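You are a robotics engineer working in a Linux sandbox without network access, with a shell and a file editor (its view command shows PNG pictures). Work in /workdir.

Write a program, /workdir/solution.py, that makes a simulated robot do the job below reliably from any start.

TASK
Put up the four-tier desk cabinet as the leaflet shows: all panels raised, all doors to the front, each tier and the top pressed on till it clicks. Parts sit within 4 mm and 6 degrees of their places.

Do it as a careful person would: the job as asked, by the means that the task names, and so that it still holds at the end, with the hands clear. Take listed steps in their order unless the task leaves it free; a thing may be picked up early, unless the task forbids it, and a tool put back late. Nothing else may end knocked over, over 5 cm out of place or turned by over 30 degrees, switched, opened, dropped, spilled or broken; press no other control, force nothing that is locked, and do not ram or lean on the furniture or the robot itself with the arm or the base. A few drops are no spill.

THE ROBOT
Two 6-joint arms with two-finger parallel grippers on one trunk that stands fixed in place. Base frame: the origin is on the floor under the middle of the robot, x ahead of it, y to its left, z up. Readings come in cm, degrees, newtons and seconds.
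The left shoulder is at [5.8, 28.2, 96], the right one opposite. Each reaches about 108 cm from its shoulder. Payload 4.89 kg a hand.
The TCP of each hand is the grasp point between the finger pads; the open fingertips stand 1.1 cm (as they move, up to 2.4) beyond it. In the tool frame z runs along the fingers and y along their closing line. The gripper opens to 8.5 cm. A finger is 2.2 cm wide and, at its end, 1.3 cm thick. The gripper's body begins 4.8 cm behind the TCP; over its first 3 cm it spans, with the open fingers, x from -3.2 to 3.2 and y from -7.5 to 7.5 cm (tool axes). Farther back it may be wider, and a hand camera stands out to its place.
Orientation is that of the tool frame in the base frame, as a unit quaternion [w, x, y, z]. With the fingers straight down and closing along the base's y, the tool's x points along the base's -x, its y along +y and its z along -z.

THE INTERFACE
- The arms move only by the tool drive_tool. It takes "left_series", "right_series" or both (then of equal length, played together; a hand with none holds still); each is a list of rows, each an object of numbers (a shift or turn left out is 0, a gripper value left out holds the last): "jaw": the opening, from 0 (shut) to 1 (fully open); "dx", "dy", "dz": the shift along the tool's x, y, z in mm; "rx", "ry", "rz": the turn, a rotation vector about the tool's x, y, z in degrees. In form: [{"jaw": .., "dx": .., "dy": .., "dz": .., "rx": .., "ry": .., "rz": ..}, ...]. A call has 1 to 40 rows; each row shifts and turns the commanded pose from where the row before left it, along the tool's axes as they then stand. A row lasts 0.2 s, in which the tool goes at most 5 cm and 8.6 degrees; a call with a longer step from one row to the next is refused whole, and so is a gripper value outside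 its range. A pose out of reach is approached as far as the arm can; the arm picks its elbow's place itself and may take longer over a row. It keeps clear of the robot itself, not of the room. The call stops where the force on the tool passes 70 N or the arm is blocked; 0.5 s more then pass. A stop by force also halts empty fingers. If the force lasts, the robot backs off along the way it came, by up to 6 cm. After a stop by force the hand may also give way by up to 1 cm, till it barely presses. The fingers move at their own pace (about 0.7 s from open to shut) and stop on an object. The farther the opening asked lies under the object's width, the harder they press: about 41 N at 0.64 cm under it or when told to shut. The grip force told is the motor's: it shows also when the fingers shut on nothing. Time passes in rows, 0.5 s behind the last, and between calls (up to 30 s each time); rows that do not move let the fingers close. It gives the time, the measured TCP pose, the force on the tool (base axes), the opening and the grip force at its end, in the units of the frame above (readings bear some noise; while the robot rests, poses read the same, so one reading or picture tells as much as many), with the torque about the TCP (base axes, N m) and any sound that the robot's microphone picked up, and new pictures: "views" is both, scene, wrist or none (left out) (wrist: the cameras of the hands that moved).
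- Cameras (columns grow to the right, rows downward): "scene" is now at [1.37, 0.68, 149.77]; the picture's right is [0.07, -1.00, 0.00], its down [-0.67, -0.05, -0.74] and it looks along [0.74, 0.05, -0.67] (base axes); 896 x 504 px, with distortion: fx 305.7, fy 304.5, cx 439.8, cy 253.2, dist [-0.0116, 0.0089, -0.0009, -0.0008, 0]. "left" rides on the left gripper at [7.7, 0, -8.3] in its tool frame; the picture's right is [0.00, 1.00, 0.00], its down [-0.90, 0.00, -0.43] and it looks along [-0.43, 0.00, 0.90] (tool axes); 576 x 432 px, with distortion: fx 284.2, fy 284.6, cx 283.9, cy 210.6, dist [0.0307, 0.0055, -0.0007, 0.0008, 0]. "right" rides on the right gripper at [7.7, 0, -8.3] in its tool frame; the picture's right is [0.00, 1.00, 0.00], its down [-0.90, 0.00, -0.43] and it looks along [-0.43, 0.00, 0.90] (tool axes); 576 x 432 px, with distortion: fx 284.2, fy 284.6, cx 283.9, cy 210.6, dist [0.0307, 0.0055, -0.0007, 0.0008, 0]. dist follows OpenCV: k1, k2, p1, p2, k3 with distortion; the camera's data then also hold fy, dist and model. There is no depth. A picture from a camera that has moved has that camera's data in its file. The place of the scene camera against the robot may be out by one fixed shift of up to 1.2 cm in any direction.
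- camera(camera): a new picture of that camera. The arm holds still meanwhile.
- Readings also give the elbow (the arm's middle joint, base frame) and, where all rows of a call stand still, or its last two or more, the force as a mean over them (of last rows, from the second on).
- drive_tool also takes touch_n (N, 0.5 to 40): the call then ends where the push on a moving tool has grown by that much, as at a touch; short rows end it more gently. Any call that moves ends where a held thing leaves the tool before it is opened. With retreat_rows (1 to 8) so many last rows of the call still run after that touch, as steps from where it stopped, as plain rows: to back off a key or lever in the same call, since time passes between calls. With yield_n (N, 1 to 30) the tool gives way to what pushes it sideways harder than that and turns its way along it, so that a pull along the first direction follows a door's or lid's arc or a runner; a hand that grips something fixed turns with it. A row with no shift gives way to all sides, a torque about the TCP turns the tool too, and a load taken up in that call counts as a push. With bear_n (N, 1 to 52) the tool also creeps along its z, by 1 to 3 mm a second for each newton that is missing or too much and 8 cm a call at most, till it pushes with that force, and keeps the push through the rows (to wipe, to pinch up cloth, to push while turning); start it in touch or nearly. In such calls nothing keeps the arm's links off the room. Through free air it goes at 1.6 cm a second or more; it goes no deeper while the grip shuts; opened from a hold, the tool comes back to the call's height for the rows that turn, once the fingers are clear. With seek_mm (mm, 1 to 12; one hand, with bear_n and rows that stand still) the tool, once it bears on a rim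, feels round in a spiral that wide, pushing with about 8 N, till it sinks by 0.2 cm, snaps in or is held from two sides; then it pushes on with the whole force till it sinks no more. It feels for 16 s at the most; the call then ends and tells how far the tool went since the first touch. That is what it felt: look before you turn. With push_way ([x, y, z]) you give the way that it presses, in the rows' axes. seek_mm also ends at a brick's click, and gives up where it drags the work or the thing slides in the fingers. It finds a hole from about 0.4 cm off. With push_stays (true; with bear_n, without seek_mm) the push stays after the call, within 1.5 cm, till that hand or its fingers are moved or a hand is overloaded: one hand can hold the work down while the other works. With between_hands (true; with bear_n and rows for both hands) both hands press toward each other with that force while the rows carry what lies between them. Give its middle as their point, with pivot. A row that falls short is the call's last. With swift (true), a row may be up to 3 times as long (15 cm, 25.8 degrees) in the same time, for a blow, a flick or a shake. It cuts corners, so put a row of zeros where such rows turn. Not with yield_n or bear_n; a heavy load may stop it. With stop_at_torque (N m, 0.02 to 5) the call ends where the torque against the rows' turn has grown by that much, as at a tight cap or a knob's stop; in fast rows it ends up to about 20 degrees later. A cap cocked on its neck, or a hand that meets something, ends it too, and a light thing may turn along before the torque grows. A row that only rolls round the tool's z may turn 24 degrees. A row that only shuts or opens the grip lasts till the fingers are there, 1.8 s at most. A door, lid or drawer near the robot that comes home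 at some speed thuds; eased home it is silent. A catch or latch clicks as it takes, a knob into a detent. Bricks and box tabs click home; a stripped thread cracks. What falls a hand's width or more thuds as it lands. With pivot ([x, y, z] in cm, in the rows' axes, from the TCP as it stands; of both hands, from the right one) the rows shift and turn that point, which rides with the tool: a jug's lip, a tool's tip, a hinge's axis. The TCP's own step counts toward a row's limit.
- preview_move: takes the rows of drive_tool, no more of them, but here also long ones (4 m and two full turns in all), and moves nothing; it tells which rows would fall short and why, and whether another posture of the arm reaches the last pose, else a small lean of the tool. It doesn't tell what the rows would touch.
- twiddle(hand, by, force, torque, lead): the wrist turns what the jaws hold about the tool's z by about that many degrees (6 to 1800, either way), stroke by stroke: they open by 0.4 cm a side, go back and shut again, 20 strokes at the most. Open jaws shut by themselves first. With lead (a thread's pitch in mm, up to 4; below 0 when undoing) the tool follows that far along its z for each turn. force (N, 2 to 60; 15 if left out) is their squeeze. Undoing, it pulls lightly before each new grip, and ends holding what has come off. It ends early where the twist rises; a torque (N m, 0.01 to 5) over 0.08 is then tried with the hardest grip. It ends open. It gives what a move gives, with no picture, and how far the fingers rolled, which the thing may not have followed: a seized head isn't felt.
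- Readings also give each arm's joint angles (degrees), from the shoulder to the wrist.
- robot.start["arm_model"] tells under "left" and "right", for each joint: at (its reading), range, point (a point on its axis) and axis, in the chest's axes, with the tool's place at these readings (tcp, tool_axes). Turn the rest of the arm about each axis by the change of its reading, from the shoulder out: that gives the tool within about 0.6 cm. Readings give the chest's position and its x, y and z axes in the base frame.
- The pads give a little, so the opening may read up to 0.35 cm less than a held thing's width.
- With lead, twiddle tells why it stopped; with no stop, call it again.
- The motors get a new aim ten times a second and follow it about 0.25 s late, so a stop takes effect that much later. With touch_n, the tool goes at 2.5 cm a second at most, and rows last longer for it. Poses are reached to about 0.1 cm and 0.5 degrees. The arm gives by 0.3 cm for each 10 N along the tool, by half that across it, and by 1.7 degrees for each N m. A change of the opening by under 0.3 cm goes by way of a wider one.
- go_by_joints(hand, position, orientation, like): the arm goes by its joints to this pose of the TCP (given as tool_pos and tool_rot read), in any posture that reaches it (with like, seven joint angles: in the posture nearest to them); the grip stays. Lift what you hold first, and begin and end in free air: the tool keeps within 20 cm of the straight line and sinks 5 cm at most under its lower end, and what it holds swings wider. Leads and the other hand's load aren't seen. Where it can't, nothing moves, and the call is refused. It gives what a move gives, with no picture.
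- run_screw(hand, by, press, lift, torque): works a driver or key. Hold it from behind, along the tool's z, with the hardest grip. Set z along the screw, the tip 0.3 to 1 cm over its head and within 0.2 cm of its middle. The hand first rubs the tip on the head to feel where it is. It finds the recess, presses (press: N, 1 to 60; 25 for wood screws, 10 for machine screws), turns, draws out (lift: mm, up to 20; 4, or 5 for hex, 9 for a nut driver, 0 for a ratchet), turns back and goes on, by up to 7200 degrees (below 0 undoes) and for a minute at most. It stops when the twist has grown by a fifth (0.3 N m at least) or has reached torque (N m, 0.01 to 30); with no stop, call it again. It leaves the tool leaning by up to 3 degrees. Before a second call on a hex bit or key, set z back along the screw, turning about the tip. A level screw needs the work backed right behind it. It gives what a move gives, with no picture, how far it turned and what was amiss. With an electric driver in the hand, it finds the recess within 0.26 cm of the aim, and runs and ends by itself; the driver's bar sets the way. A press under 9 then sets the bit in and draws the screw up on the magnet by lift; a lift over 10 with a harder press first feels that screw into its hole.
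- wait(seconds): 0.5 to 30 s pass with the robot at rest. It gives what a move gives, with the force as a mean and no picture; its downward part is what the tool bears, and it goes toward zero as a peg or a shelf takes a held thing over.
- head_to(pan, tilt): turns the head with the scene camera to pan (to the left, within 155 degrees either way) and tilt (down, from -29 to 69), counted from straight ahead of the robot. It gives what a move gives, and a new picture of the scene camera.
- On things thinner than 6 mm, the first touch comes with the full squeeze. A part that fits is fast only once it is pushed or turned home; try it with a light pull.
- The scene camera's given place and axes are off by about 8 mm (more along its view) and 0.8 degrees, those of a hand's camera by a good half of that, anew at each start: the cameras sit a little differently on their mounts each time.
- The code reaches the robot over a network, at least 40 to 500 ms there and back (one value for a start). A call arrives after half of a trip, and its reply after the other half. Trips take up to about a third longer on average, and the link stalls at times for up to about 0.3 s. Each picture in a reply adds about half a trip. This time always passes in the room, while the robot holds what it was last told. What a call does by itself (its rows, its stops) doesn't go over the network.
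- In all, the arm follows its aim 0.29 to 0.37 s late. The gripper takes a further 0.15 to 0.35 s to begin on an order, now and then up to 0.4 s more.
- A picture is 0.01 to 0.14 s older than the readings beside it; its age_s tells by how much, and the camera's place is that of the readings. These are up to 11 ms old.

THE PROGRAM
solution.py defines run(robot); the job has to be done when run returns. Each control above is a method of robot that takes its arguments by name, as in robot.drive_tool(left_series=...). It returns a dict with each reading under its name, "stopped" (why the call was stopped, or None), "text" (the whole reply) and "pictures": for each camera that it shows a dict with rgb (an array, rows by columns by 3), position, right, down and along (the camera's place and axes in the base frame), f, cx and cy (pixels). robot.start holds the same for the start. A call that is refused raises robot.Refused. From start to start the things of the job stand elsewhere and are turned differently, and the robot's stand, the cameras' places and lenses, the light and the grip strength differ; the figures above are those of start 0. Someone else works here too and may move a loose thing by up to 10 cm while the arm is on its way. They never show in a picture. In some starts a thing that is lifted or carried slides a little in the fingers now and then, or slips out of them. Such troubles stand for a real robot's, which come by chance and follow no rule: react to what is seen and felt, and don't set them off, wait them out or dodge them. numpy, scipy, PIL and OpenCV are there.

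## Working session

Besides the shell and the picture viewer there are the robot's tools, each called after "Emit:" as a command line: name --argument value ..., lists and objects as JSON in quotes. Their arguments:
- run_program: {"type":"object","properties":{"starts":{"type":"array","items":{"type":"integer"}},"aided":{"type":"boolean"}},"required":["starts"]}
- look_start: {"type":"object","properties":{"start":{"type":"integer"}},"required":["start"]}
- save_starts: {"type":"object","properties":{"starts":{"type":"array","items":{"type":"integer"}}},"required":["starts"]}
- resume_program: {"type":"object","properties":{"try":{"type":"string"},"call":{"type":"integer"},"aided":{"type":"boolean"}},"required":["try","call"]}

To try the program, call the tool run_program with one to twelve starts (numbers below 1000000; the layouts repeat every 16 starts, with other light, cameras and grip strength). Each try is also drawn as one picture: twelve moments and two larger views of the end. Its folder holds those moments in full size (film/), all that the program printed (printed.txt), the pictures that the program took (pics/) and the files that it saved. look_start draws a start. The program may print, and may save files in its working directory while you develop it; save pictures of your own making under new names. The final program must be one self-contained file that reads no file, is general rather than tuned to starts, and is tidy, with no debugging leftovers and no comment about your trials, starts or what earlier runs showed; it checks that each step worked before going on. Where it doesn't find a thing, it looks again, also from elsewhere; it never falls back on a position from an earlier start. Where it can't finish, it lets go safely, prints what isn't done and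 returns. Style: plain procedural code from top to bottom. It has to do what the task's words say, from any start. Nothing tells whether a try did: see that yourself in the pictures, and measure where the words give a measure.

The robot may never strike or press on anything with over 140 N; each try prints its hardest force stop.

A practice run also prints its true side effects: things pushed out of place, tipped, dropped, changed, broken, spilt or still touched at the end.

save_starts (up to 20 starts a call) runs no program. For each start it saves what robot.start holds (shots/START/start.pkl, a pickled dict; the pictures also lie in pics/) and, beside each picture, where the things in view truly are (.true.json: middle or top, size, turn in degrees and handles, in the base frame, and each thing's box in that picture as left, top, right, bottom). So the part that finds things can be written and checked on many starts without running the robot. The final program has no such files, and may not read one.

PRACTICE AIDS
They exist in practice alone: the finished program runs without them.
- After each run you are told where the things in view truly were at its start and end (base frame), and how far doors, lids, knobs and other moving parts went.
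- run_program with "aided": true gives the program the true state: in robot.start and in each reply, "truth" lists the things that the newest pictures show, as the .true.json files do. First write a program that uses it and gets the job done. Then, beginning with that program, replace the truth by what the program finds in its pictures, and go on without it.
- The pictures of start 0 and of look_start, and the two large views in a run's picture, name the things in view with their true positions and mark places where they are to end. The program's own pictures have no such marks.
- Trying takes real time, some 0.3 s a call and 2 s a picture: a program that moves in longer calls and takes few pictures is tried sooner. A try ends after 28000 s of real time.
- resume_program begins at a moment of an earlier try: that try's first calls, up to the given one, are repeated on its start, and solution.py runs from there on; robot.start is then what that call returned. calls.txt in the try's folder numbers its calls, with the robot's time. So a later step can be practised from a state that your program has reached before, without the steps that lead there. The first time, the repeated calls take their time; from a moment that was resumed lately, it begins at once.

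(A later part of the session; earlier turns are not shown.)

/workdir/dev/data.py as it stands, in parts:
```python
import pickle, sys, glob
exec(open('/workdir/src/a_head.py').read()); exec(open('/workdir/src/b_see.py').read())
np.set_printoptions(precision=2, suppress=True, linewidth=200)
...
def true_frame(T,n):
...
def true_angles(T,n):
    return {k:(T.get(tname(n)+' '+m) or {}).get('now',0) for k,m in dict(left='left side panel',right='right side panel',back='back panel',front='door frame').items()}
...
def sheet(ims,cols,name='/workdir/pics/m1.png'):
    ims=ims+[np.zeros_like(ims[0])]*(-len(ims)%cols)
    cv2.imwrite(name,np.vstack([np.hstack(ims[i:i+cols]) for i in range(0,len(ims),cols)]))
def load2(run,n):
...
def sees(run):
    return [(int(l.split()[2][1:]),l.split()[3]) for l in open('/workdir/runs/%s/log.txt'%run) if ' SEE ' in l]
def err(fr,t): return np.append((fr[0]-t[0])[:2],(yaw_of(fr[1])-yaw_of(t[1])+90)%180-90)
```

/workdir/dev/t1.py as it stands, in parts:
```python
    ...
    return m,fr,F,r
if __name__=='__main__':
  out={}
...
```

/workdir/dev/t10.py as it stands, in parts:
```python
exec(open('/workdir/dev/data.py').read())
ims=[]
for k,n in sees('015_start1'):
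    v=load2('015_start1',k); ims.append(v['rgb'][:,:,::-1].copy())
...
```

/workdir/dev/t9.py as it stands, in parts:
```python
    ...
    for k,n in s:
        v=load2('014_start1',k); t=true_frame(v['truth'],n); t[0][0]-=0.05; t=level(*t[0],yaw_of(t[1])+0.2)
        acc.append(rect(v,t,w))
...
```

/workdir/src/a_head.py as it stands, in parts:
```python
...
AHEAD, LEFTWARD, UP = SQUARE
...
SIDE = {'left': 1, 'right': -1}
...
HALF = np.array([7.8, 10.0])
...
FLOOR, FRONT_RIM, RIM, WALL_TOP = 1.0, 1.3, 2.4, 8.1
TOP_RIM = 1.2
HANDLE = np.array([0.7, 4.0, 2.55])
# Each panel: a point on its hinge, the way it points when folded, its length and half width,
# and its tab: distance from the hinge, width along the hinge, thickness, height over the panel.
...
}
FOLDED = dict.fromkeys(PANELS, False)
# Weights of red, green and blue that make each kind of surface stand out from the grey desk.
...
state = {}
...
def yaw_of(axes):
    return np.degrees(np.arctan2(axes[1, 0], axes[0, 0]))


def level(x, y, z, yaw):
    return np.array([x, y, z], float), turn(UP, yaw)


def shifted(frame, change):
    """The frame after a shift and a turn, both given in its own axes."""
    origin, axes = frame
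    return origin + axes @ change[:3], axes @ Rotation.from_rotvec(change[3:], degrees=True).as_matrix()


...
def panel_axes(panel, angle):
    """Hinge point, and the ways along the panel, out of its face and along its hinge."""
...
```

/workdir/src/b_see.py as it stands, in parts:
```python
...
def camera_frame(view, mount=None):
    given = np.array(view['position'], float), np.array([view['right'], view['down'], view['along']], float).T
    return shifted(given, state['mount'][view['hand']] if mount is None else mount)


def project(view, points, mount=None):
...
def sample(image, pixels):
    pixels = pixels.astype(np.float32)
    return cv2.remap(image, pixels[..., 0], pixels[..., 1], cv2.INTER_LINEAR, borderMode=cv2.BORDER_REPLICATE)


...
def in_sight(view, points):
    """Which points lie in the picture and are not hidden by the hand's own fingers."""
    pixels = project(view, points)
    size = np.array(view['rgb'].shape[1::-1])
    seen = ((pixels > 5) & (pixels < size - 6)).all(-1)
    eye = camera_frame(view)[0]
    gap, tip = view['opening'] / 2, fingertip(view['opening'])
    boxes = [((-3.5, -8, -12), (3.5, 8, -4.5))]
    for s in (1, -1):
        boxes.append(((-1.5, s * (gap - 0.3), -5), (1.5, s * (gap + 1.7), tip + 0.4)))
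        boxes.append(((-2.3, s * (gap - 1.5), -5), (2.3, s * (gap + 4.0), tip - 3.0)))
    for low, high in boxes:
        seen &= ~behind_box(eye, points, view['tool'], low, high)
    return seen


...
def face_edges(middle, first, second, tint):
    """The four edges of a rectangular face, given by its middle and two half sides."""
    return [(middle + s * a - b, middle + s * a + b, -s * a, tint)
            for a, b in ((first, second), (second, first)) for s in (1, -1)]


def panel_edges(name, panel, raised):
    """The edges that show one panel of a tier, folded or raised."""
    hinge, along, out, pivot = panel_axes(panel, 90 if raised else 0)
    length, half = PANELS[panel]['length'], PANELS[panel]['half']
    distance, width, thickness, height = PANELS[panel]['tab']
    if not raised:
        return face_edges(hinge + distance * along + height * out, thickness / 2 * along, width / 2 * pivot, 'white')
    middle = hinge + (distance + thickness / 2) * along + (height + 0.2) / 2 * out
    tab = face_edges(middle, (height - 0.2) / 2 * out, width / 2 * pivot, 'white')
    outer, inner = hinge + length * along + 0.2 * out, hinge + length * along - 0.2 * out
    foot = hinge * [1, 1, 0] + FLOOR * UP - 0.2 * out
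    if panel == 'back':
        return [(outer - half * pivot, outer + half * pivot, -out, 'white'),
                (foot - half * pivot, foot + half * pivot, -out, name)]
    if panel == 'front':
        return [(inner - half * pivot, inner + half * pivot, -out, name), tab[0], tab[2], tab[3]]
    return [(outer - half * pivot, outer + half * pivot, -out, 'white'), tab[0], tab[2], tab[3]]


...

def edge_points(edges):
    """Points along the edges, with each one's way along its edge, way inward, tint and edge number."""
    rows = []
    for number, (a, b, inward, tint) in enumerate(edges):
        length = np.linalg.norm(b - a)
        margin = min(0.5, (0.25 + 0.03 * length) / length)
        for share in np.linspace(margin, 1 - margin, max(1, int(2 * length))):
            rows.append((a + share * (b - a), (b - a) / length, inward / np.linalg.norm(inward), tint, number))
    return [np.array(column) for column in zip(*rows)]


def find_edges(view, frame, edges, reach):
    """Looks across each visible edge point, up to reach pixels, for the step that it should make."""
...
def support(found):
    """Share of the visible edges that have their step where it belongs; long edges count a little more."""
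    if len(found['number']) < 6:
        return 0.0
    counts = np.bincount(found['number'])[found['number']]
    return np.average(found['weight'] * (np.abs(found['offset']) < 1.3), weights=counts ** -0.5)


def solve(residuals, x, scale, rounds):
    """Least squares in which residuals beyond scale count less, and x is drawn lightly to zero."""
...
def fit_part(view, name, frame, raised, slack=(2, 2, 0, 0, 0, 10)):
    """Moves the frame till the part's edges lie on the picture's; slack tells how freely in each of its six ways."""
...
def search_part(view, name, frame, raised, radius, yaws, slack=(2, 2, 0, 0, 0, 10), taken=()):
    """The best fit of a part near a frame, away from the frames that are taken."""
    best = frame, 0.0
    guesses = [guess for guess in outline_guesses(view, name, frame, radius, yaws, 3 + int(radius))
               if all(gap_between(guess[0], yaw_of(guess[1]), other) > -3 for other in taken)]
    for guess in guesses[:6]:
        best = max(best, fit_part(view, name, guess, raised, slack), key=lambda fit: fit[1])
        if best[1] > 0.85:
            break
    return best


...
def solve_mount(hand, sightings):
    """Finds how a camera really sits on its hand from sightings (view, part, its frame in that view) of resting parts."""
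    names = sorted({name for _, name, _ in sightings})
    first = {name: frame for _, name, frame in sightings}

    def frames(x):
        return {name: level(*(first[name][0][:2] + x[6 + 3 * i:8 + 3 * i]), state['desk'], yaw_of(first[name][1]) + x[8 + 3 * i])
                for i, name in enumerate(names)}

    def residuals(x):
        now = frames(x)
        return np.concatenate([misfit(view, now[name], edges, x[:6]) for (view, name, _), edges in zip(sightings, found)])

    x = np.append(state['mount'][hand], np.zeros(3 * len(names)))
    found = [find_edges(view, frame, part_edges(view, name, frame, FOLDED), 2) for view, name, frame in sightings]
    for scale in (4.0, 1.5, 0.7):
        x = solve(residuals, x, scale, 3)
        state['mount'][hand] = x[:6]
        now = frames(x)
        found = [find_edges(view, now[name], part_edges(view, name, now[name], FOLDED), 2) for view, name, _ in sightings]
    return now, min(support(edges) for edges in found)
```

View /workdir/pics/m1.png

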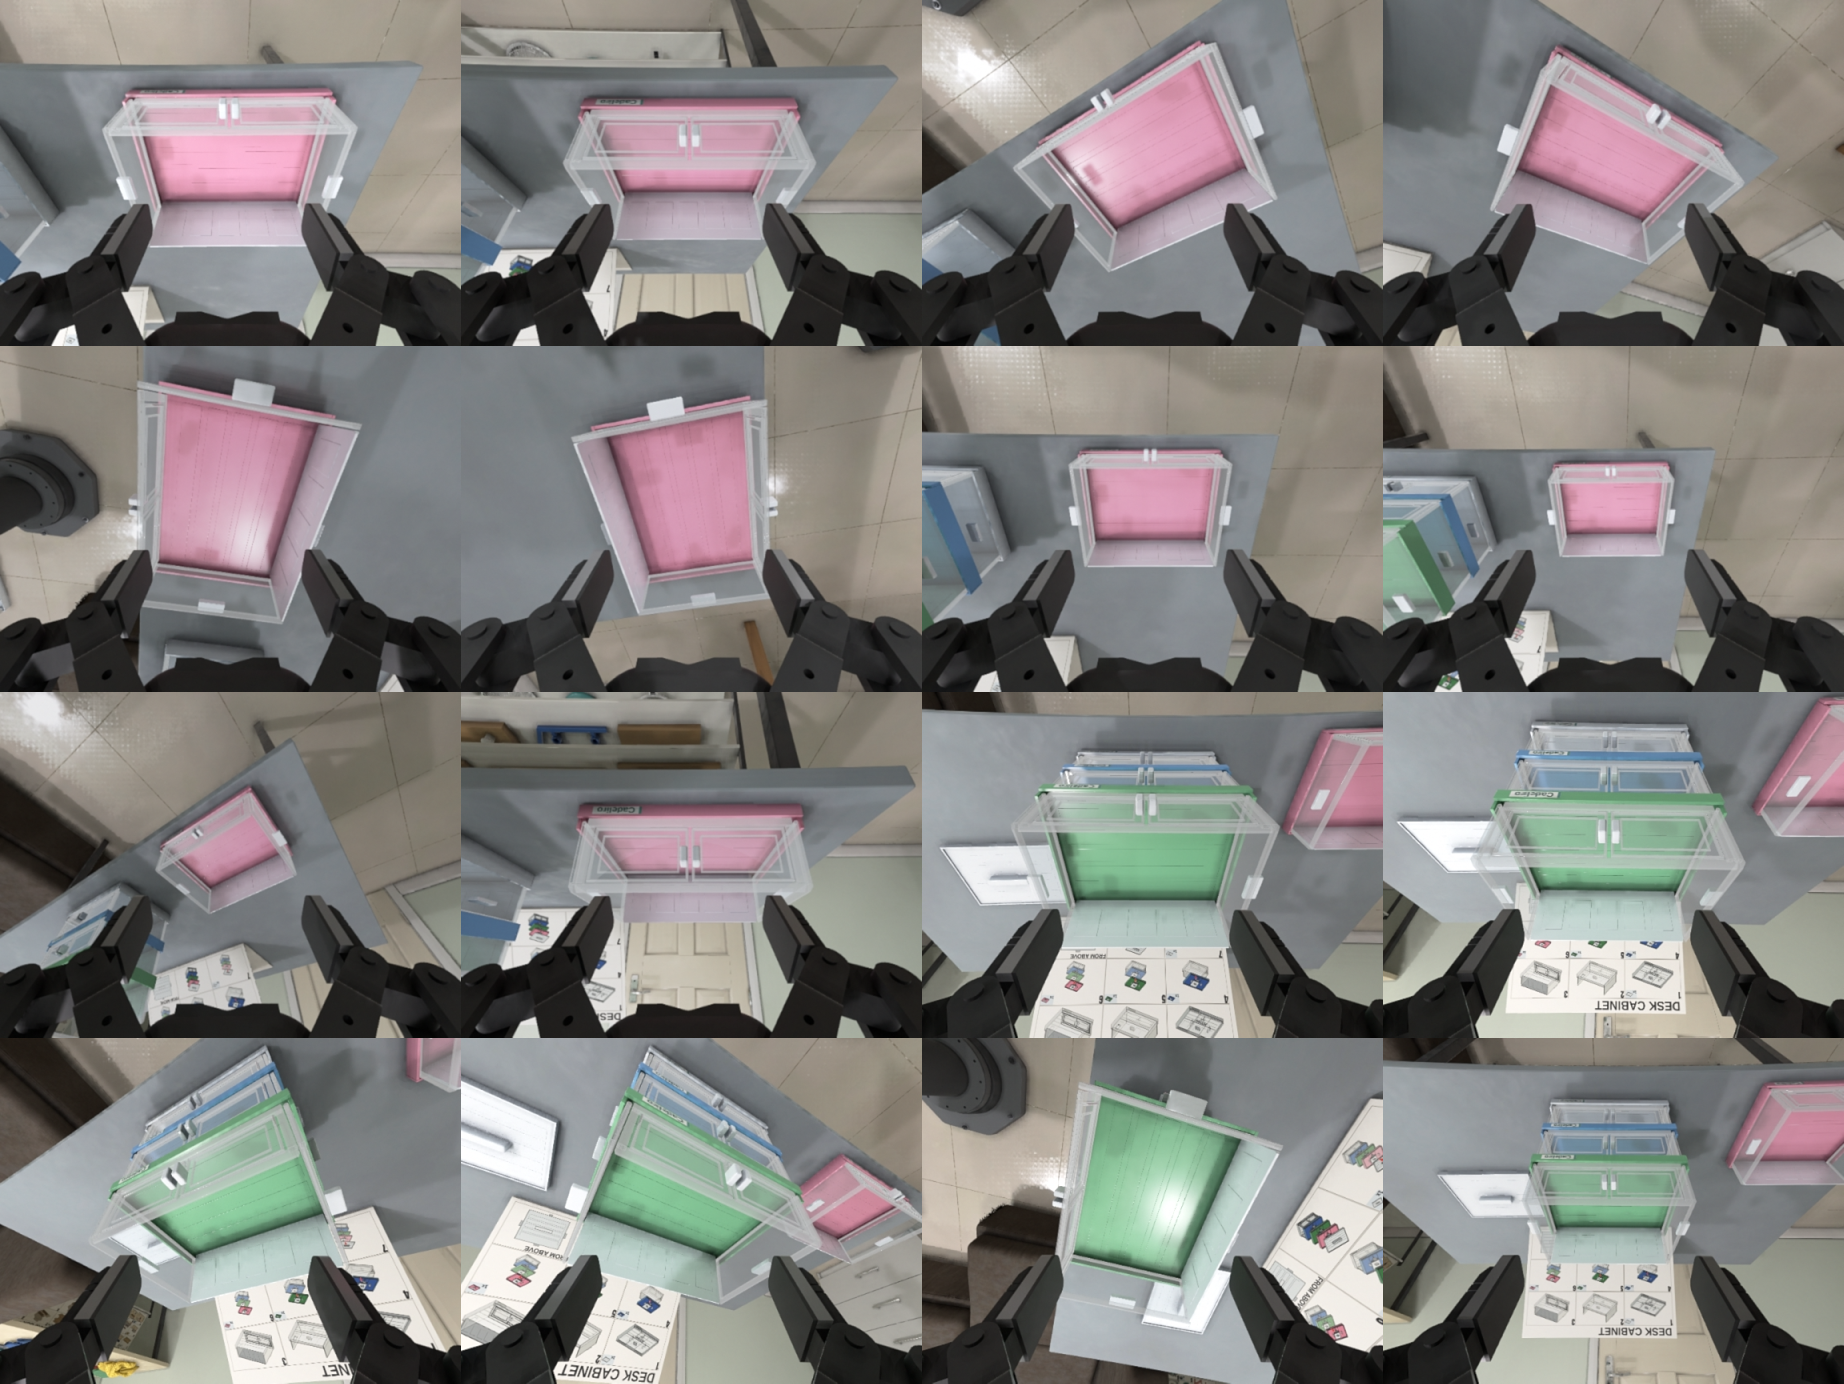

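```bash
cd /workdir; cat > dev/t11.py <<'E'
exec(open('/workdir/dev/data.py').read())
import copy
V=[]
for run,ks in (('015_start1',sees('015_start1')),('014_start1',[(161,'white'),(172,'white'),(242,'white'),(240,'blue'),(319,'blue'),(317,'green'),(425,'pink')])):
    for k,n in ks:
        v=load2(run,k); t=true_frame(v['truth'],n); t[0][0]-=0.05; t=level(*t[0],yaw_of(t[1])+0.2)
        V.append((v,n,t))
def score(edgef,A,B,sel=lambda n:True):
    out=np.zeros((len(A),len(B))); cnt=out.copy()
    for v,n,fr in V:
        if not sel(n): continue
        for sgn in (1,-1):
            for i,a in enumerate(A):
                e=[edgef(a,b,sgn,n) for b in B]
                local=np.array([np.linspace(x[0],x[1],8) for x in e]); inward=np.array(e[0][2],float); along=np.array(e[0][1],float)-e[0][0]
                pts=fr[0]+local@fr[1].T; px=project(v,pts)
                tg=project(v,pts+0.01*along@fr[1].T)-px; tg/=np.linalg.norm(tg,axis=-1,keepdims=True); nm=tg[...,::-1]*[1,-1]
                nm*=np.sign(((project(v,pts+0.05*inward@fr[1].T)-px)*nm).sum(-1))[...,None]
                L=v['layers'][e[0][3]]
                sl=(sample(L,px+nm)+sample(L,px+.5*nm)-sample(L,px-nm)-sample(L,px-.5*nm))/3/sample(v['glow'],px)
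                ok=in_sight(v,pts)
                out[i]+=(np.tanh(sl/0.08)*ok).sum(1); cnt[i]+=ok.sum(1)
    return out/np.maximum(cnt,1)
def show(label,edgef,a0,b0,ra=.6,rb=1.0,sel=lambda n:True):
    A=a0+np.arange(-ra,ra+.01,.05); B=b0+np.arange(-rb,rb+.01,.1)
    s=score(edgef,A,B,sel); i,j=np.unravel_index(s.argmax(),s.shape)
    print('%-22s a=%.2f w=%.2f s=%.2f | at given w: a=%.2f s=%.2f'%(label,A[i],B[j],s.max(),A[s[:,len(B)//2].argmax()],s[:,len(B)//2].max()))
col=lambda n:n!='white'
if __name__=='__main__':
  show('side top outer',lambda a,b,s,n:((-6.5,s*a,b),(6.5,s*a,b),(0,-s,0),'white'),9.65,7.6)
  show('side top inner',lambda a,b,s,n:((-6.5,s*a,b),(6.5,s*a,b),(0,s,0),'white'),9.2,7.6)
  show('side foot',lambda a,b,s,n:((-4,s*a,b),(6,s*a,b),(0,s,0),'white'),9.25,1.5)
  show('side foot col',lambda a,b,s,n:((-4,s*a,b),(6,s*a,b),(0,-s,0),n),9.25,1.5,sel=col)
  show('rim outer col',lambda a,b,s,n:((-4,s*a,b),(6,s*a,b),(0,-s,0),n),10,2.4,sel=col)
  show('rim outer white',lambda a,b,s,n:((-4,s*a,b),(6,s*a,b),(0,-s,0),n),10,2.4,sel=lambda n:n=='white')
  show('back top outer',lambda a,b,s,n:((a,-8,b),(a,8,b),(-1,0,0),'white'),7.5,7.6)
  show('back top inner',lambda a,b,s,n:((a,-8,b),(a,8,b),(1,0,0),'white'),7.2,7.6)
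  show('back foot',lambda a,b,s,n:((a,-8,b),(a,8,b),(1,0,0),'white'),7.1,1.0)
  show('back foot col',lambda a,b,s,n:((a,-8,b),(a,8,b),(-1,0,0),n),7.1,1.0,sel=col)
  show('front top inner col',lambda a,b,s,n:((a,-7,b),(a,7,b),(1,0,0),n),-7.1,7.6,sel=col)
  show('front top inner wh',lambda a,b,s,n:((a,-7,b),(a,7,b),(1,0,0),n),-7.1,7.6,sel=lambda n:n=='white')
  show('front rim top col',lambda a,b,s,n:((a,-8,b),(a,8,b),(-1,0,0),n),-7.5,1.3,sel=col)
  show('front bottom col',lambda a,b,s,n:((a,-8,b),(a,8,b),(0,0,1),n),-7.8,0.,sel=col)
  show('tab outer',lambda a,b,s,n:((-1,s*a,b),(1,s*a,b),(0,-s,0),'white'),10.95,6.3)
  show('tab inner',lambda a,b,s,n:((-1,s*a,b),(1,s*a,b),(0,s,0),'white'),9.65,5.9)
  show('tab front',lambda a,b,s,n:((a,s*10,b),(a,s*10.7,b),(1,0,0),'white'),-1.4,6.0)
  show('tab back',lambda a,b,s,n:((a,s*10,b),(a,s*10.7,b),(-1,0,0),'white'),1.4,6.3)
  show('knob side',lambda a,b,s,n:((-8.5,s*a,b),(-7.9,s*a,b),(0,-s,0),'white'),.8,6.0)
  show('knob front',lambda a,b,s,n:((a,s*.35,b),(a,s*.65,b),(1,0,0),'white'),-8.8,5.0)
E
time python dev/t11.py
```

```text
side top outer         a=9.55 w=7.90 s=0.44 | at given w: a=9.60 s=0.34
side top inner         a=9.25 w=7.40 s=0.36 | at given w: a=9.15 s=0.35
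side foot              a=9.25 w=1.70 s=0.82 | at given w: a=9.30 s=0.80
side foot col          a=9.20 w=1.60 s=0.62 | at given w: a=9.25 s=0.61
rim outer col          a=10.05 w=2.30 s=0.57 | at given w: a=10.00 s=0.55
rim outer white        a=9.80 w=2.80 s=0.95 | at given w: a=9.95 s=0.94
back top outer         a=7.20 w=8.10 s=0.66 | at given w: a=7.70 s=0.19
back top inner         a=7.10 w=7.90 s=0.53 | at given w: a=7.30 s=0.25
back foot              a=6.95 w=1.30 s=0.92 | at given w: a=7.15 s=0.83
back foot col          a=6.95 w=1.20 s=0.59 | at given w: a=7.10 s=0.58
front top inner col    a=-7.05 w=8.10 s=0.52 | at given w: a=-6.90 s=0.30
front top inner wh     a=-7.15 w=7.80 s=0.38 | at given w: a=-7.10 s=0.36
front rim top col      a=-7.50 w=1.40 s=0.66 | at given w: a=-7.45 s=0.64
front bottom col       a=-7.80 w=-0.00 s=0.67 | at given w: a=-7.80 s=0.67
tab outer              a=10.90 w=6.30 s=0.87 | at given w: a=10.90 s=0.87
tab inner              a=9.65 w=6.20 s=0.56 | at given w: a=9.70 s=0.52
tab front              a=-1.45 w=6.40 s=0.69 | at given w: a=-1.40 s=0.58
tab back               a=1.40 w=6.30 s=0.84 | at given w: a=1.40 s=0.84
knob side              a=0.75 w=6.00 s=0.70 | at given w: a=0.75 s=0.70
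knob front             a=-8.75 w=6.00 s=0.66 | at given w: a=-8.75 s=0.54
real	0m21.185s
user	0m21.148s
sys	0m0.160s
```

```bash
cd /workdir; python - <<'E'
s=open('src/a_head.py').read()
a=s.index('# Each panel:'); b=s.index('FOLDED =')
s=s[:a]+'''# A panel's tab: distance from the hinge, width along the hinge, thickness, height over the panel.
# Its crests and its foot are the lines that show when it stands: how far outside the hinge,
# how high, and whether their outer (1) or inner (-1) side stands out.
SIDE_PANEL = dict(length=6.4, half=7.4, tab=(4.45, 2.8, 0.5, 1.5), crests=[(0.1, 7.9, -1), (-0.25, 7.5, 1)],
                  foot=[(-0.2, 1.7, 1)])
PANELS = {
    'left': dict(SIDE_PANEL, hinge=(0, 9.45, 1.7), inward=(0, -1, 0)),
    'right': dict(SIDE_PANEL, hinge=(0, -9.45, 1.7), inward=(0, 1, 0)),
    'back': dict(hinge=(7.3, 0, 1.2), inward=(-1, 0, 0), length=6.9, half=9.1, tab=(4.6, 2.4, 0.5, 1.5),
                 crests=[(-0.1, 8.1, -1), (-0.25, 7.9, 1)], foot=[(-0.35, 1.3, 1)]),
    'front': dict(hinge=(-7.3, 0, 1.2), inward=(1, 0, 0), length=6.9, half=9.1, tab=(4.25, 1.6, 1.4, 1.5),
                  crests=[(-0.25, 8.1, -1)], foot=[]),
}
'''+s[b:]
open('src/a_head.py','w').write(s)
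s=open('src/b_see.py').read()
a=s.index('def panel_edges'); b=s.index('def edge_points')
s=s[:a]+'''def wall_lines(panel, kind, tint):
    """The crests or the foot of a raised panel, as edges."""
    hinge, _, out, pivot = panel_axes(panel, 90)
    half = (PANELS[panel]['half'] - 0.5) * pivot
    middles = [(hinge * [1, 1, 0] + offset * out + height * UP, side) for offset, height, side in PANELS[panel][kind]]
    return [(middle - half, middle + half, side * out, tint) for middle, side in middles]


def panel_edges(name, panel, raised):
    """The edges that tell whether one panel of a tier is folded or raised."""
    hinge, along, out, pivot = panel_axes(panel, 90 if raised else 0)
    distance, width, thickness, height = PANELS[panel]['tab']
    if raised:
        middle, depth = hinge + (distance + thickness / 2 - 0.08) * along + (height / 2 + 0.07) * out, 0.63 * out
    else:
        middle, depth = hinge + distance * along + height * out, thickness / 2 * along
    edges = wall_lines(panel, 'crests', name if panel == 'front' else 'white') if raised else []
    if panel == 'front':
        for s in (1, -1):
            edges += face_edges(middle + s * 0.5 * pivot, 0.25 * pivot, depth, 'white')[:3]
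    elif panel != 'back' or not raised:
        edges += face_edges(middle, depth, width / 2 * pivot, 'white')
    return edges


def part_edges(view, name, frame, raised):
    """Edges of a part as (end, end, way into the face that stands out, tint); raised tells of each known panel."""
    outline = face_edges(np.zeros(3), HALF[0] * AHEAD, HALF[1] * LEFTWARD, 'white')
    if name == 'top':
        return ([(a + TOP_RIM * UP, b + TOP_RIM * UP, inward, tint) for a, b, inward, tint in outline]
                + face_edges(HANDLE[2] * UP, HANDLE[0] * AHEAD, HANDLE[1] * LEFTWARD, 'white'))
    eye = (camera_frame(view)[0] - frame[0]) @ frame[1]
    edges = []
    for panel, (a, b, inward, _) in zip(('back', 'front', 'left', 'right'), outline):
        facing = (eye - a) @ inward < 0
        rim = (FRONT_RIM if panel == 'front' else RIM) * UP
        if facing and name != 'white':
            edges.append((a, b, UP, name))
        elif facing or panel != 'back' or not raised.get(panel, True):
            edges.append((a + rim, b + rim, inward, name))
    for panel in raised:
        edges += panel_edges(name, panel, raised[panel])
        if raised[panel]:
            edges += wall_lines(panel, 'foot', 'white')
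    return edges


'''+s[b:]
open('src/b_see.py','w').write(s)
E
cat > dev/t12.py <<'E'
exec(open('/workdir/dev/data.py').read())
runs=sys.argv[1:] or ['014_start1','015_start1']
rng=np.random.default_rng(0)
for run in runs:
  for k,n in sees(run):
    v=load2(run,k); t=true_frame(v['truth'],n)
    if t is None: continue
    ang=true_angles(v['truth'],n); up={p:a>45 for p,a in ang.items()} if n!='top' else {}
    g=shifted(t,np.array([*rng.uniform(-.3,.3,2),0,0,0,rng.uniform(-1,1)]))
    f,sh=fit_part(v,n,g,up)
    ev=[[support(find_edges(v,f,panel_edges(n,p,r),2)) for r in (False,True)] for p in up]
    print(run[:3],k,'%-5s'%n,'%.2f'%sh,err(f,t),' '.join('%s %.2f/%.2f'%('U' if up[p] else 'f',*(e[::-1] if up[p] else e)) for p,e in zip(up,ev)))
E
python dev/t12.py
```

```text
014 85 green 0.89 [-0.04  0.03  0.17] f 0.98/0.15 f 0.85/0.01 f 0.82/0.02 f 0.58/0.01
014 94 green 0.86 [-0.03 -0.03  0.19] f 0.99/0.01 f 0.98/0.03 f 0.71/0.01 f 0.34/0.00
014 96 white 0.93 [-0.07  0.01  0.23] f 0.93/0.36 f 0.92/0.00 f 0.83/0.00 f 0.82/0.05
014 105 white 0.90 [-0.13  0.01  0.06] f 0.92/0.01 f 0.88/0.27 f 0.93/0.00 f 0.60/0.06
014 119 white 0.85 [-0.1  -0.01  0.36] U 0.67/0.00 f 0.85/0.17 f 0.82/0.00 f 0.72/0.10
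014 133 white 0.82 [-0.12  0.01  0.32] U 0.66/0.00 U 0.74/0.00 f 0.85/0.01 f 0.56/0.16
014 147 white 0.75 [-0.04 -0.02 -0.  ] U 0.58/0.00 U 0.78/0.00 U 0.63/0.03 f 0.45/0.03
014 161 white 0.71 [-0.11 -0.    0.15] U 0.65/0.00 U 0.82/0.00 U 0.17/0.01 U 0.61/0.00
014 163 white 0.73 [-0.03 -0.01  0.18] U 0.65/0.00 U 0.73/0.00 U 0.63/0.00 U 0.77/0.02
014 172 white 0.76 [-0.07 -0.    0.07] U 0.54/0.00 U 0.61/0.00 U 1.00/0.02 U 0.56/0.00
014 175 blue  0.93 [-0.09  0.03 -0.06] f 0.84/0.15 f 1.00/0.22 f 1.00/0.00 f 0.72/0.00
014 184 blue  0.89 [-0.04  0.05  0.17] f 0.72/0.06 f 1.00/0.02 f 0.91/0.00 f 0.63/0.00
014 198 blue  0.87 [-0.05  0.07  0.  ] f 0.83/0.05 U 0.75/0.02 f 0.96/0.00 f 0.63/0.00
014 212 blue  0.82 [-0.08  0.06  0.29] U 0.57/0.00 U 0.75/0.00 f 0.91/0.00 f 0.63/0.00
014 226 blue  0.82 [-0.03  0.02  0.24] U 0.53/0.00 U 0.73/0.00 U 0.00/0.00 f 0.82/0.00
014 240 blue  0.80 [-0.07  0.07  0.08] U 0.58/0.00 U 0.70/0.00 U 0.00/0.01 U 0.80/0.03
014 242 white 0.72 [-0.2   0.07  0.1 ] U 0.52/0.00 U 0.48/0.00 U 0.00/0.11 U 0.66/0.00
014 244 blue  0.80 [-0.08  0.05  0.05] U 0.57/0.00 U 0.74/0.00 U 0.00/0.07 U 0.80/0.11
014 261 green 0.86 [-0.05 -0.02  0.17] f 1.00/0.01 f 0.98/0.04 f 0.71/0.00 f 0.35/0.00
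014 275 green 0.75 [-0.03 -0.05  0.4 ] U 0.62/0.00 f 0.91/0.01 f 0.65/0.01 f 0.09/0.00
014 289 green 0.80 [-0.    0.02  0.32] U 0.59/0.00 U 0.77/0.00 f 0.79/0.01 f 0.41/0.00
014 303 green 0.81 [ 0.03 -0.01  0.21] U 0.63/0.00 U 0.72/0.00 U 0.96/0.00 f 0.41/0.00
014 317 green 0.86 [-0.    0.02  0.34] U 0.77/0.00 U 0.78/0.00 U 0.95/0.00 U 0.76/0.23
014 319 blue  0.82 [-0.05 -0.01  0.29] U 0.60/0.00 U 0.54/0.01 U 1.00/0.00 U 0.92/0.06
014 321 green 0.83 [-0.01 -0.01  0.3 ] U 0.68/0.00 U 0.77/0.00 U 0.94/0.00 U 0.73/0.24
014 338 pink  0.82 [-0.03  0.07 -0.04] f 0.87/0.03 f 1.00/0.01 f 1.00/0.00 f 0.63/0.15
014 347 pink  0.90 [-0.06  0.06  0.27] f 0.72/0.05 f 0.95/0.00 f 0.93/0.00 f 0.72/0.00
014 361 pink  0.87 [-0.09  0.05  0.01] f 0.72/0.06 U 0.80/0.00 f 0.97/0.00 f 0.63/0.00
014 375 pink  0.78 [-0.06  0.07  0.24] U 0.56/0.00 U 0.52/0.02 f 1.00/0.00 f 0.63/0.00
014 389 pink  0.82 [-0.05  0.06 -0.04] U 0.53/0.00 U 0.72/0.00 U 0.00/0.08 f 0.82/0.00
014 403 pink  0.80 [-0.07  0.07  0.24] U 0.57/0.00 U 0.75/0.00 U 0.00/0.04 U 0.80/0.04
014 405 green 0.69 [-0.05  0.07  0.23] U 0.58/0.00 U 0.32/0.00 U 0.00/0.00 U 0.78/0.04
014 407 pink  0.79 [-0.09  0.07  0.24] U 0.52/0.00 U 0.71/0.00 U 0.00/0.00 U 0.79/0.00
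014 425 pink  0.70 [ 0.   -0.01  0.28] U 0.61/0.00 U 0.35/0.00 U 0.71/0.00 U 0.69/0.00
014 427 top   0.97 [-0.1   0.01 -0.25] 
015 410 pink  0.82 [-0.03  0.08  0.15] U 0.68/0.00 U 0.71/0.00 U 0.00/0.04 U 0.94/0.00
015 412 pink  0.87 [-0.04  0.07  0.02] U 0.95/0.05 U 0.92/0.04 U 0.85/0.33 U 0.84/0.08
015 414 pink  0.90 [-0.05  0.09  0.09] U 0.72/0.00 U 1.00/0.00 U 1.00/0.13 U 0.94/0.00
015 416 pink  0.79 [-0.05  0.09  0.13] U 1.00/0.01 U 0.79/0.04 U 1.00/0.00 U 0.68/0.00
015 418 pink  0.80 [-0.02  0.09  0.17] U 0.90/0.00 U 0.00/0.09 U 1.00/0.00 U 0.53/0.00
015 420 pink  0.76 [-0.04  0.01  0.08] U 0.00/0.01 U 0.92/0.03 U 1.00/0.00 U 0.51/0.00
015 422 pink  0.91 [-0.07  0.07  0.16] U 0.83/0.00 U 0.93/0.00 U 0.99/0.19 U 0.91/0.00
015 424 pink  0.92 [-0.09  0.07  0.06] U 0.93/0.00 U 0.92/0.00 U 0.98/0.02 U 0.98/0.00
015 426 pink  0.80 [-0.06  0.06  0.06] U 0.60/0.00 U 0.93/0.00 U 0.93/0.01 U 0.91/0.00
015 428 pink  0.75 [0.03 0.05 0.02] U 0.00/0.25 U 0.00/0.27 U 0.51/0.00 U 0.73/0.01
015 431 green 0.75 [-0.05 -0.04 -0.  ] U 0.67/0.01 U 0.37/0.00 U 0.74/0.04 U 0.84/0.00
015 433 green 0.79 [-0.02 -0.03 -0.07] U 0.77/0.01 U 0.64/0.01 U 0.61/0.33 U 0.88/0.32
015 435 green 0.81 [-0.01 -0.01 -0.09] U 0.85/0.15 U 0.58/0.02 U 0.73/0.02 U 0.80/0.10
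015 437 green 0.83 [-0.01 -0.03 -0.14] U 0.88/0.08 U 0.79/0.16 U 0.74/0.04 U 0.73/0.09
015 439 green 0.69 [0.01 0.01 0.06] U 0.79/0.02 U 0.66/0.03 U 0.79/0.03 U 0.61/0.00
015 441 green 0.71 [-0.06 -0.03 -0.07] U 0.64/0.00 U 0.38/0.01 U 0.70/0.17 U 0.93/0.31
```

```bash
cd /workdir; python - <<'E'
s=open('src/b_see.py').read()
a=s.index("    boxes = [((-3.5"); b=s.index("    for low, high in boxes")
s=s[:a]+'''    boxes = [((-3.3, -5, -12), (3.3, 5, -5.2))]
    for s in (1, -1):
        boxes.append(((-1.4, s * (gap - 0.25), -5), (1.4, s * (gap + 1.6), tip + 0.3)))
        boxes.append(((-2.1, s * max(gap - 1.5, 0), -5), (2.1, s * (gap + 3.7), tip - 3.3)))
'''+s[b:]
open('src/b_see.py','w').write(s)
E
cat > dev/t13.py <<'E'
exec(open('/workdir/dev/data.py').read())
ims=[]
import os
ks=[int(os.path.basename(f)[:3]) for f in sorted(glob.glob('/workdir/runs/014_start1/*.pkl'))]
print(ks)
for k in (240,321,250,326,412,433):
    k=min(ks,key=lambda j:abs(j-k))
    v=load2('014_start1',k); o,ax=camera_frame(v)
    xs,ys=np.meshgrid(np.linspace(-1.1,1.1,500),np.linspace(-.85,.85,400))
    pts=o+np.stack([xs,ys,xs*0+1],-1)@ax.T*30
    px=np.round(project(v,pts)).astype(int); hid=~in_sight(v,pts)&(px>=0).all(-1)&(px<[576,432]).all(-1)
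    im=v['rgb'][:,:,::-1].copy(); im[px[hid][:,1],px[hid][:,0],2]=160
    ims.append(im)
sheet(ims,3)
E
python dev/t13.py
```

```text
[3, 6, 11, 13, 16, 19, 21, 23, 26, 29, 32, 34, 36, 39, 41, 43, 46, 49, 52, 54, 56, 59, 61, 63, 66, 69, 72, 74, 76, 79, 81, 83, 85, 94, 96, 105, 119, 133, 147, 161, 163, 172, 175, 184, 198, 212, 226, 240, 242, 244, 250, 261, 275, 289, 303, 317, 319, 321, 327, 338, 347, 361, 375, 389, 403, 405, 407, 413, 425, 427, 435]
```

View /workdir/pics/m1.png

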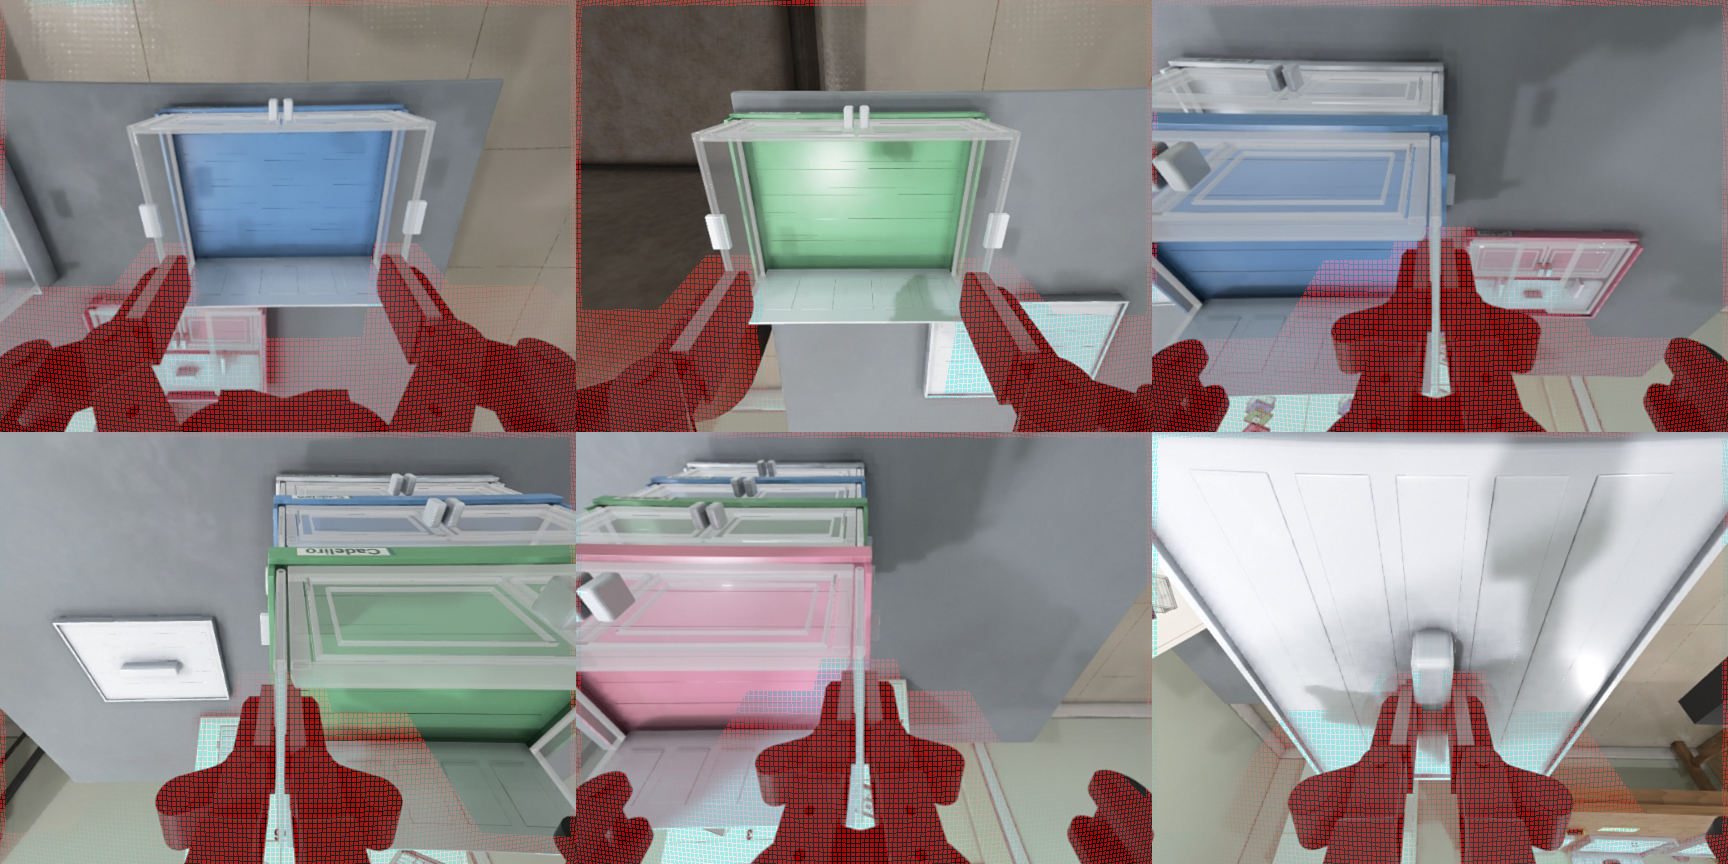

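```bash
cd /workdir; sed -i 's/boxes = \[((-3.3, -5, -12), (3.3, 5, -5.2))\]/boxes = [((-3.3, -5, -12), (3.3, 5, -6))]/; s/((-2.1, s \* max(gap - 1.5, 0), -5), (2.1, s \* (gap + 3.7), tip - 3.3))/((-1.9, s * max(gap - 1.5, 0), -5), (1.9, s * (gap + 3.4), tip - 3.6))/' src/b_see.py
cat > dev/t14.py <<'E'
exec(open('/workdir/dev/data.py').read())
import copy
for hand,ks in (('right',(6,19,21,23)),('right',(29,39,41,43)),('right',(69,79,81,83)),('left',(3,11,13,16))):
    views=[load2('014_start1',k) for k in ks]
    frames=copy.deepcopy(views[1]['own']['frames']); state['mount']={h:np.zeros(6) for h in SIDE}; state['desk']=73.99
    sight=[]
    for i,view in enumerate(views):
        for name, frame in frames.items():
            if in_sight(view, frame[0]) and np.linalg.norm(frame[0] - camera_frame(view)[0]) < 62:
                fit, share = search_part(view, name, frame, FOLDED, 2.4, yaw_of(frame[1]) + np.array([-3, 0, 3]), (2, 2, 1, 1, 1, 10))
                print('%d %s %.2f'%(i,name,share),end='; ')
                if share > 0.72: sight.append((view, name, fit))
    now,worst=solve_mount(hand,sight); print('\n',state['mount'][hand],worst)
    print([ '%s %.2f'%(n,support(find_edges(v,now[n],part_edges(v,n,now[n],FOLDED),2))) for v,n,_ in sight])
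    print([(n,err(now[n],true_frame(v['truth'],n))) for v,n,_ in sight if v is views[0] and true_frame(v['truth'],n)])
E
python dev/t14.py
```

```text
0 green 0.87; 0 white 0.97; 0 top 0.89; 1 green 0.99; 1 white 0.94; 1 top 0.75; 2 green 0.93; 3 blue 0.64; 3 green 0.49; 3 white 0.95; 3 top 0.26; 
 [ 0.1  -0.07  0.29  0.79  0.22 -0.27] 0.5879683423524404
['green 0.87', 'white 0.94', 'top 0.62', 'green 0.99', 'white 0.94', 'top 0.59', 'green 0.93', 'white 0.94']
[('green', array([-0.06,  0.04, -0.07])), ('white', array([-0.06,  0.02, -0.43])), ('top', array([-0.51, -0.03, -0.35]))]
0 green 0.89; 0 white 0.95; 0 top 0.89; 1 green 0.98; 1 white 0.95; 1 top 0.83; 2 green 0.92; 3 blue 0.49; 3 green 0.87; 3 white 0.43; 3 top 0.20; 
 [ 0.15 -0.17  0.35  0.63  0.18 -0.32] 0.8846724902887438
['green 0.88', 'white 0.95', 'top 0.88', 'green 0.98', 'white 0.95', 'top 0.89', 'green 0.92', 'green 1.00']
[('green', array([-0.07,  0.04, -0.08])), ('white', array([-0.09,  0.01, -0.38])), ('top', array([-0.12, -0.  , -0.45]))]
0 green 0.89; 0 white 0.91; 0 top 0.90; 1 green 0.97; 1 white 0.56; 1 top 0.78; 2 green 0.92; 3 blue 0.65; 3 green 0.53; 3 white 0.94; 3 top 0.20; 
 [ 0.09 -0.16  0.31  0.66  0.25 -0.33] 0.8201479921781855
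['green 0.90', 'white 0.91', 'top 0.90', 'green 0.97', 'top 0.82', 'green 0.92', 'white 0.93']
[('green', array([-0.06,  0.02, -0.03])), ('white', array([-0.14,  0.04, -0.35])), ('top', array([-0.11, -0.01, -0.4 ]))]
0 blue 0.96; 0 pink 0.85; 0 white 0.88; 1 blue 0.98; 1 pink 0.91; 1 white 0.53; 2 blue 0.97; 2 pink 0.89; 3 blue 0.48; 3 green 0.55; 3 white 0.94; 3 top 0.28; 
 [ 0.01  0.2  -0.86  0.04  0.15  0.06] 0.8492194209501029
['blue 0.97', 'pink 0.85', 'white 0.89', 'blue 0.99', 'pink 0.93', 'blue 0.97', 'pink 0.90', 'white 0.94']
[('blue', array([-0.11,  0.03, -0.11])), ('pink', array([-0.11,  0.13, -0.35])), ('white', array([-0.16,  0.09, -0.26]))]
```

```bash
cd /workdir; cat dev/t6.py | head -40; python - <<'E'
s=open('src/b_see.py').read()
a=s.index("    x = np.append(state['mount'][hand], np.zeros(3 * len(names)))")
s=s[:a]+'''    x = np.append(state['mount'][hand], np.zeros(3 * len(names)))
    found = [find_edges(view, frame, part_edges(view, name, frame, FOLDED), 2) for view, name, frame in sightings]
    for scale in (4.0, 1.5, 0.7):
        x = solve(residuals, x, scale, 3)
    state['mount'][hand] = x[:6]
    state['frames'].update(frames(x))


def sightings_in(views, search):
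    """The folded parts that show well in these views: searched for near their frames, or right at them."""
    sightings = []
    for view in views:
        for name, frame in state['frames'].items():
            if in_sight(view, frame[0]) and np.linalg.norm(frame[0] - camera_frame(view)[0]) < 62:
                if search:
                    yaws = yaw_of(frame[1]) + np.array([-3, 0, 3])
                    fit, share = search_part(view, name, frame, FOLDED, 2.4, yaws, slack=(2, 2, 1, 1, 1, 10))
                else:
                    fit, share = frame, support(find_edges(view, frame, part_edges(view, name, frame, FOLDED), 2))
                if share > 0.68:
                    sightings.append((view, name, fit))
    return sightings
'''
s=s.replace('''    best = frame, 0.0
    guesses = [guess''','''    best = fit_part(view, name, frame, raised, slack)
    if best[1] > 0.8:
        return best
    guesses = [guess''')
open('src/b_see.py','w').write(s)
E
cat > dev/t14.py <<'E'
exec(open('/workdir/dev/data.py').read())
import copy,time
def cal(hand,views,T):
    t0=time.time()
    for search in (True,True,False):
        sg=sightings_in(views,search); solve_mount(hand,sg)
        print('  ',' '.join('%d%s'%([v is w for w in views].index(True),n[0]) for v,n,_ in sg),state['mount'][hand])
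    print(hand,'%.1fs'%(time.time()-t0),[(n[0],err(state['frames'][n],true_frame(T,n))) for n in {n for _,n,_ in sg} if true_frame(T,n)])
for hand,ks in (('right',(6,19,21,23)),('right',(29,39,41,43)),('right',(49,59,61,63)),('right',(69,79,81,83)),('left',(3,11,13,16)),('left',(26,32,34,36))):
    views=[load2('014_start1',k) for k in ks]
    state['frames']=copy.deepcopy(views[1]['own']['frames']); state['mount']={h:np.zeros(6) for h in SIDE}; state['desk']=73.99
    cal(hand,views,views[0]['truth'])
E
python dev/t14.py
```

```text
exec(open('/workdir/dev/data.py').read())
cal=pickle.load(open('/workdir/dev/cal13.pkl','rb'))
def err(fr,t): return np.append((fr[0]-t[0])[:2],(yaw_of(fr[1])-yaw_of(t[1])+90)%180-90)
import collections
R=collections.defaultdict(list)
for s in [1,2,4,7,9,12]:
  for h,n0 in (('left','blue'),('right','green')):
    state['mount']={'left':np.zeros(6),'right':np.zeros(6)}
    V={k:load('/workdir/runs/013_start%d/%s_%s.pkl'%(s,h,k)) for k in ['survey','n0','n1','n2','n3','w','b']}
    T={}; [T.update(v['truth']) for v in V.values()]
    P={n:true_frame(T,n) for n in TIERS+('top',) if true_frame(T,n)}
    sight=collections.defaultdict(list)
    for k,v in V.items():
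        for n in P:
            if in_sight(v,P[n][0][None])[0]:
                fr,sc=search_part(v,n,P[n],FOLDED,2.4,yaw_of(P[n][1])+np.array([-3,0,3]),(2,2,1,1,1,10))
                if sc>.75 and np.linalg.norm(fr[0]-camera_frame(v)[0])<62: sight[k].append((v,n,fr))
    for sub in (('survey','n1','n3'),('survey','n1','n3','w'),('survey','n1','n3','w','b'),('n1','n3','w','b'),tuple(V)):
      for rep in (1,):
        state['mount'][h]=np.zeros(6)
        S=[q for k in sub for q in sight[k]]
        fr,w=solve_mount(h,S)
        e=[err(fit_part(V[k],n,P[n],FOLDED)[0],P[n]) for k,n in (('n0',n0),('w','white'))]
        R[sub,rep].append(np.mean(e,0))
for k,e in R.items(): print(k,np.sqrt(np.mean(np.square(e),0)),np.abs(e).max(0),np.mean(e,0))
   0g 0w 0t 1g 1w 1t 2g 3b 3g 3w [ 0.11 -0.14  0.32  0.66  0.23 -0.27]
   0g 0w 0t 1g 1w 1t 2g 3b 3g 3w [ 0.11 -0.14  0.32  0.66  0.23 -0.27]
   0g 0w 0t 1g 1w 1t 2g 3b 3g 3w 3t [ 0.11 -0.14  0.31  0.66  0.23 -0.27]
right 1.1s [('t', array([-0.11, -0.  , -0.45])), ('g', array([-0.06,  0.04, -0.09])), ('b', array([-0.04, -0.01, -0.18])), ('w', array([-0.07,  0.04, -0.42]))]
   0g 0w 0t 1g 1w 1t 2g 3b 3g 3w [ 0.13 -0.16  0.33  0.63  0.22 -0.33]
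   0g 0w 0t 1g 1w 1t 2g 3b 3g 3w [ 0.13 -0.16  0.33  0.64  0.22 -0.33]
   0g 0w 0t 1g 1w 1t 2g 3b 3g 3w 3t [ 0.13 -0.16  0.33  0.64  0.22 -0.33]
right 1.1s [('t', array([-0.11,  0.01, -0.42])), ('g', array([-0.07,  0.03, -0.07])), ('b', array([-0.1 , -0.02, -0.06])), ('w', array([-0.1 ,  0.05, -0.39]))]
   0g 0w 0t 1g 1w 1t 2g 3b 3g 3w [ 0.09 -0.16  0.32  0.61  0.28 -0.33]
   0g 0w 0t 1g 1w 1t 2g 3b 3g 3w [ 0.09 -0.16  0.32  0.61  0.28 -0.33]
   0g 0w 0t 1g 1w 1t 2g 3b 3g 3w 3t [ 0.09 -0.16  0.32  0.61  0.28 -0.33]
right 1.4s [('t', array([-0.11,  0.01, -0.42])), ('g', array([-0.05,  0.04, -0.04])), ('b', array([-0.08,  0.  , -0.12])), ('w', array([-0.09,  0.05, -0.34]))]
   0g 0w 0t 1g 1t 2g 3b 3g 3w [ 0.09 -0.16  0.31  0.65  0.27 -0.38]
   0g 0w 0t 1g 1w 1t 2g 3b 3g 3w [ 0.08 -0.15  0.31  0.66  0.28 -0.42]
   0g 0w 0t 1g 1w 1t 2g 3b 3g 3w 3t [ 0.08 -0.15  0.31  0.66  0.28 -0.42]
right 1.2s [('t', array([-0.1 ,  0.03, -0.32])), ('g', array([-0.05,  0.02,  0.05])), ('b', array([-0.16, -0.03, -0.02])), ('w', array([-0.12,  0.04, -0.27]))]
   0b 0p 0w 1b 1p 2b 2p 3b 3w [ 0.02  0.19 -0.86  0.04  0.13  0.15]
   0b 0p 0w 1b 1p 1w 2b 2p 3b 3g 3w [ 0.02  0.19 -0.86  0.02  0.12  0.18]
   0b 0p 0w 1b 1p 1w 2b 2p 3b 3g 3w [ 0.03  0.19 -0.86  0.02  0.12  0.18]
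left 1.3s [('p', array([-0.1 ,  0.09, -0.45])), ('b', array([-0.1 ,  0.04, -0.23])), ('w', array([-0.15,  0.1 , -0.38])), ('g', array([-0.11,  0.06, -0.09]))]
   0b 0p 0w 1b 1p 2b 2p 3b 3g 3w [ 0.02  0.2  -0.87  0.    0.14  0.08]
   0b 0p 0w 1b 1p 1w 2b 2p 3b 3g 3w [ 0.02  0.19 -0.87 -0.01  0.13  0.11]
   0b 0p 0w 1b 1p 1w 2b 2p 3b 3g 3w [ 0.02  0.19 -0.87 -0.01  0.13  0.11]
left 1.1s [('p', array([-0.09,  0.12, -0.36])), ('b', array([-0.1 ,  0.02, -0.12])), ('w', array([-0.12,  0.1 , -0.27])), ('g', array([-0.04,  0.06,  0.08]))]
```

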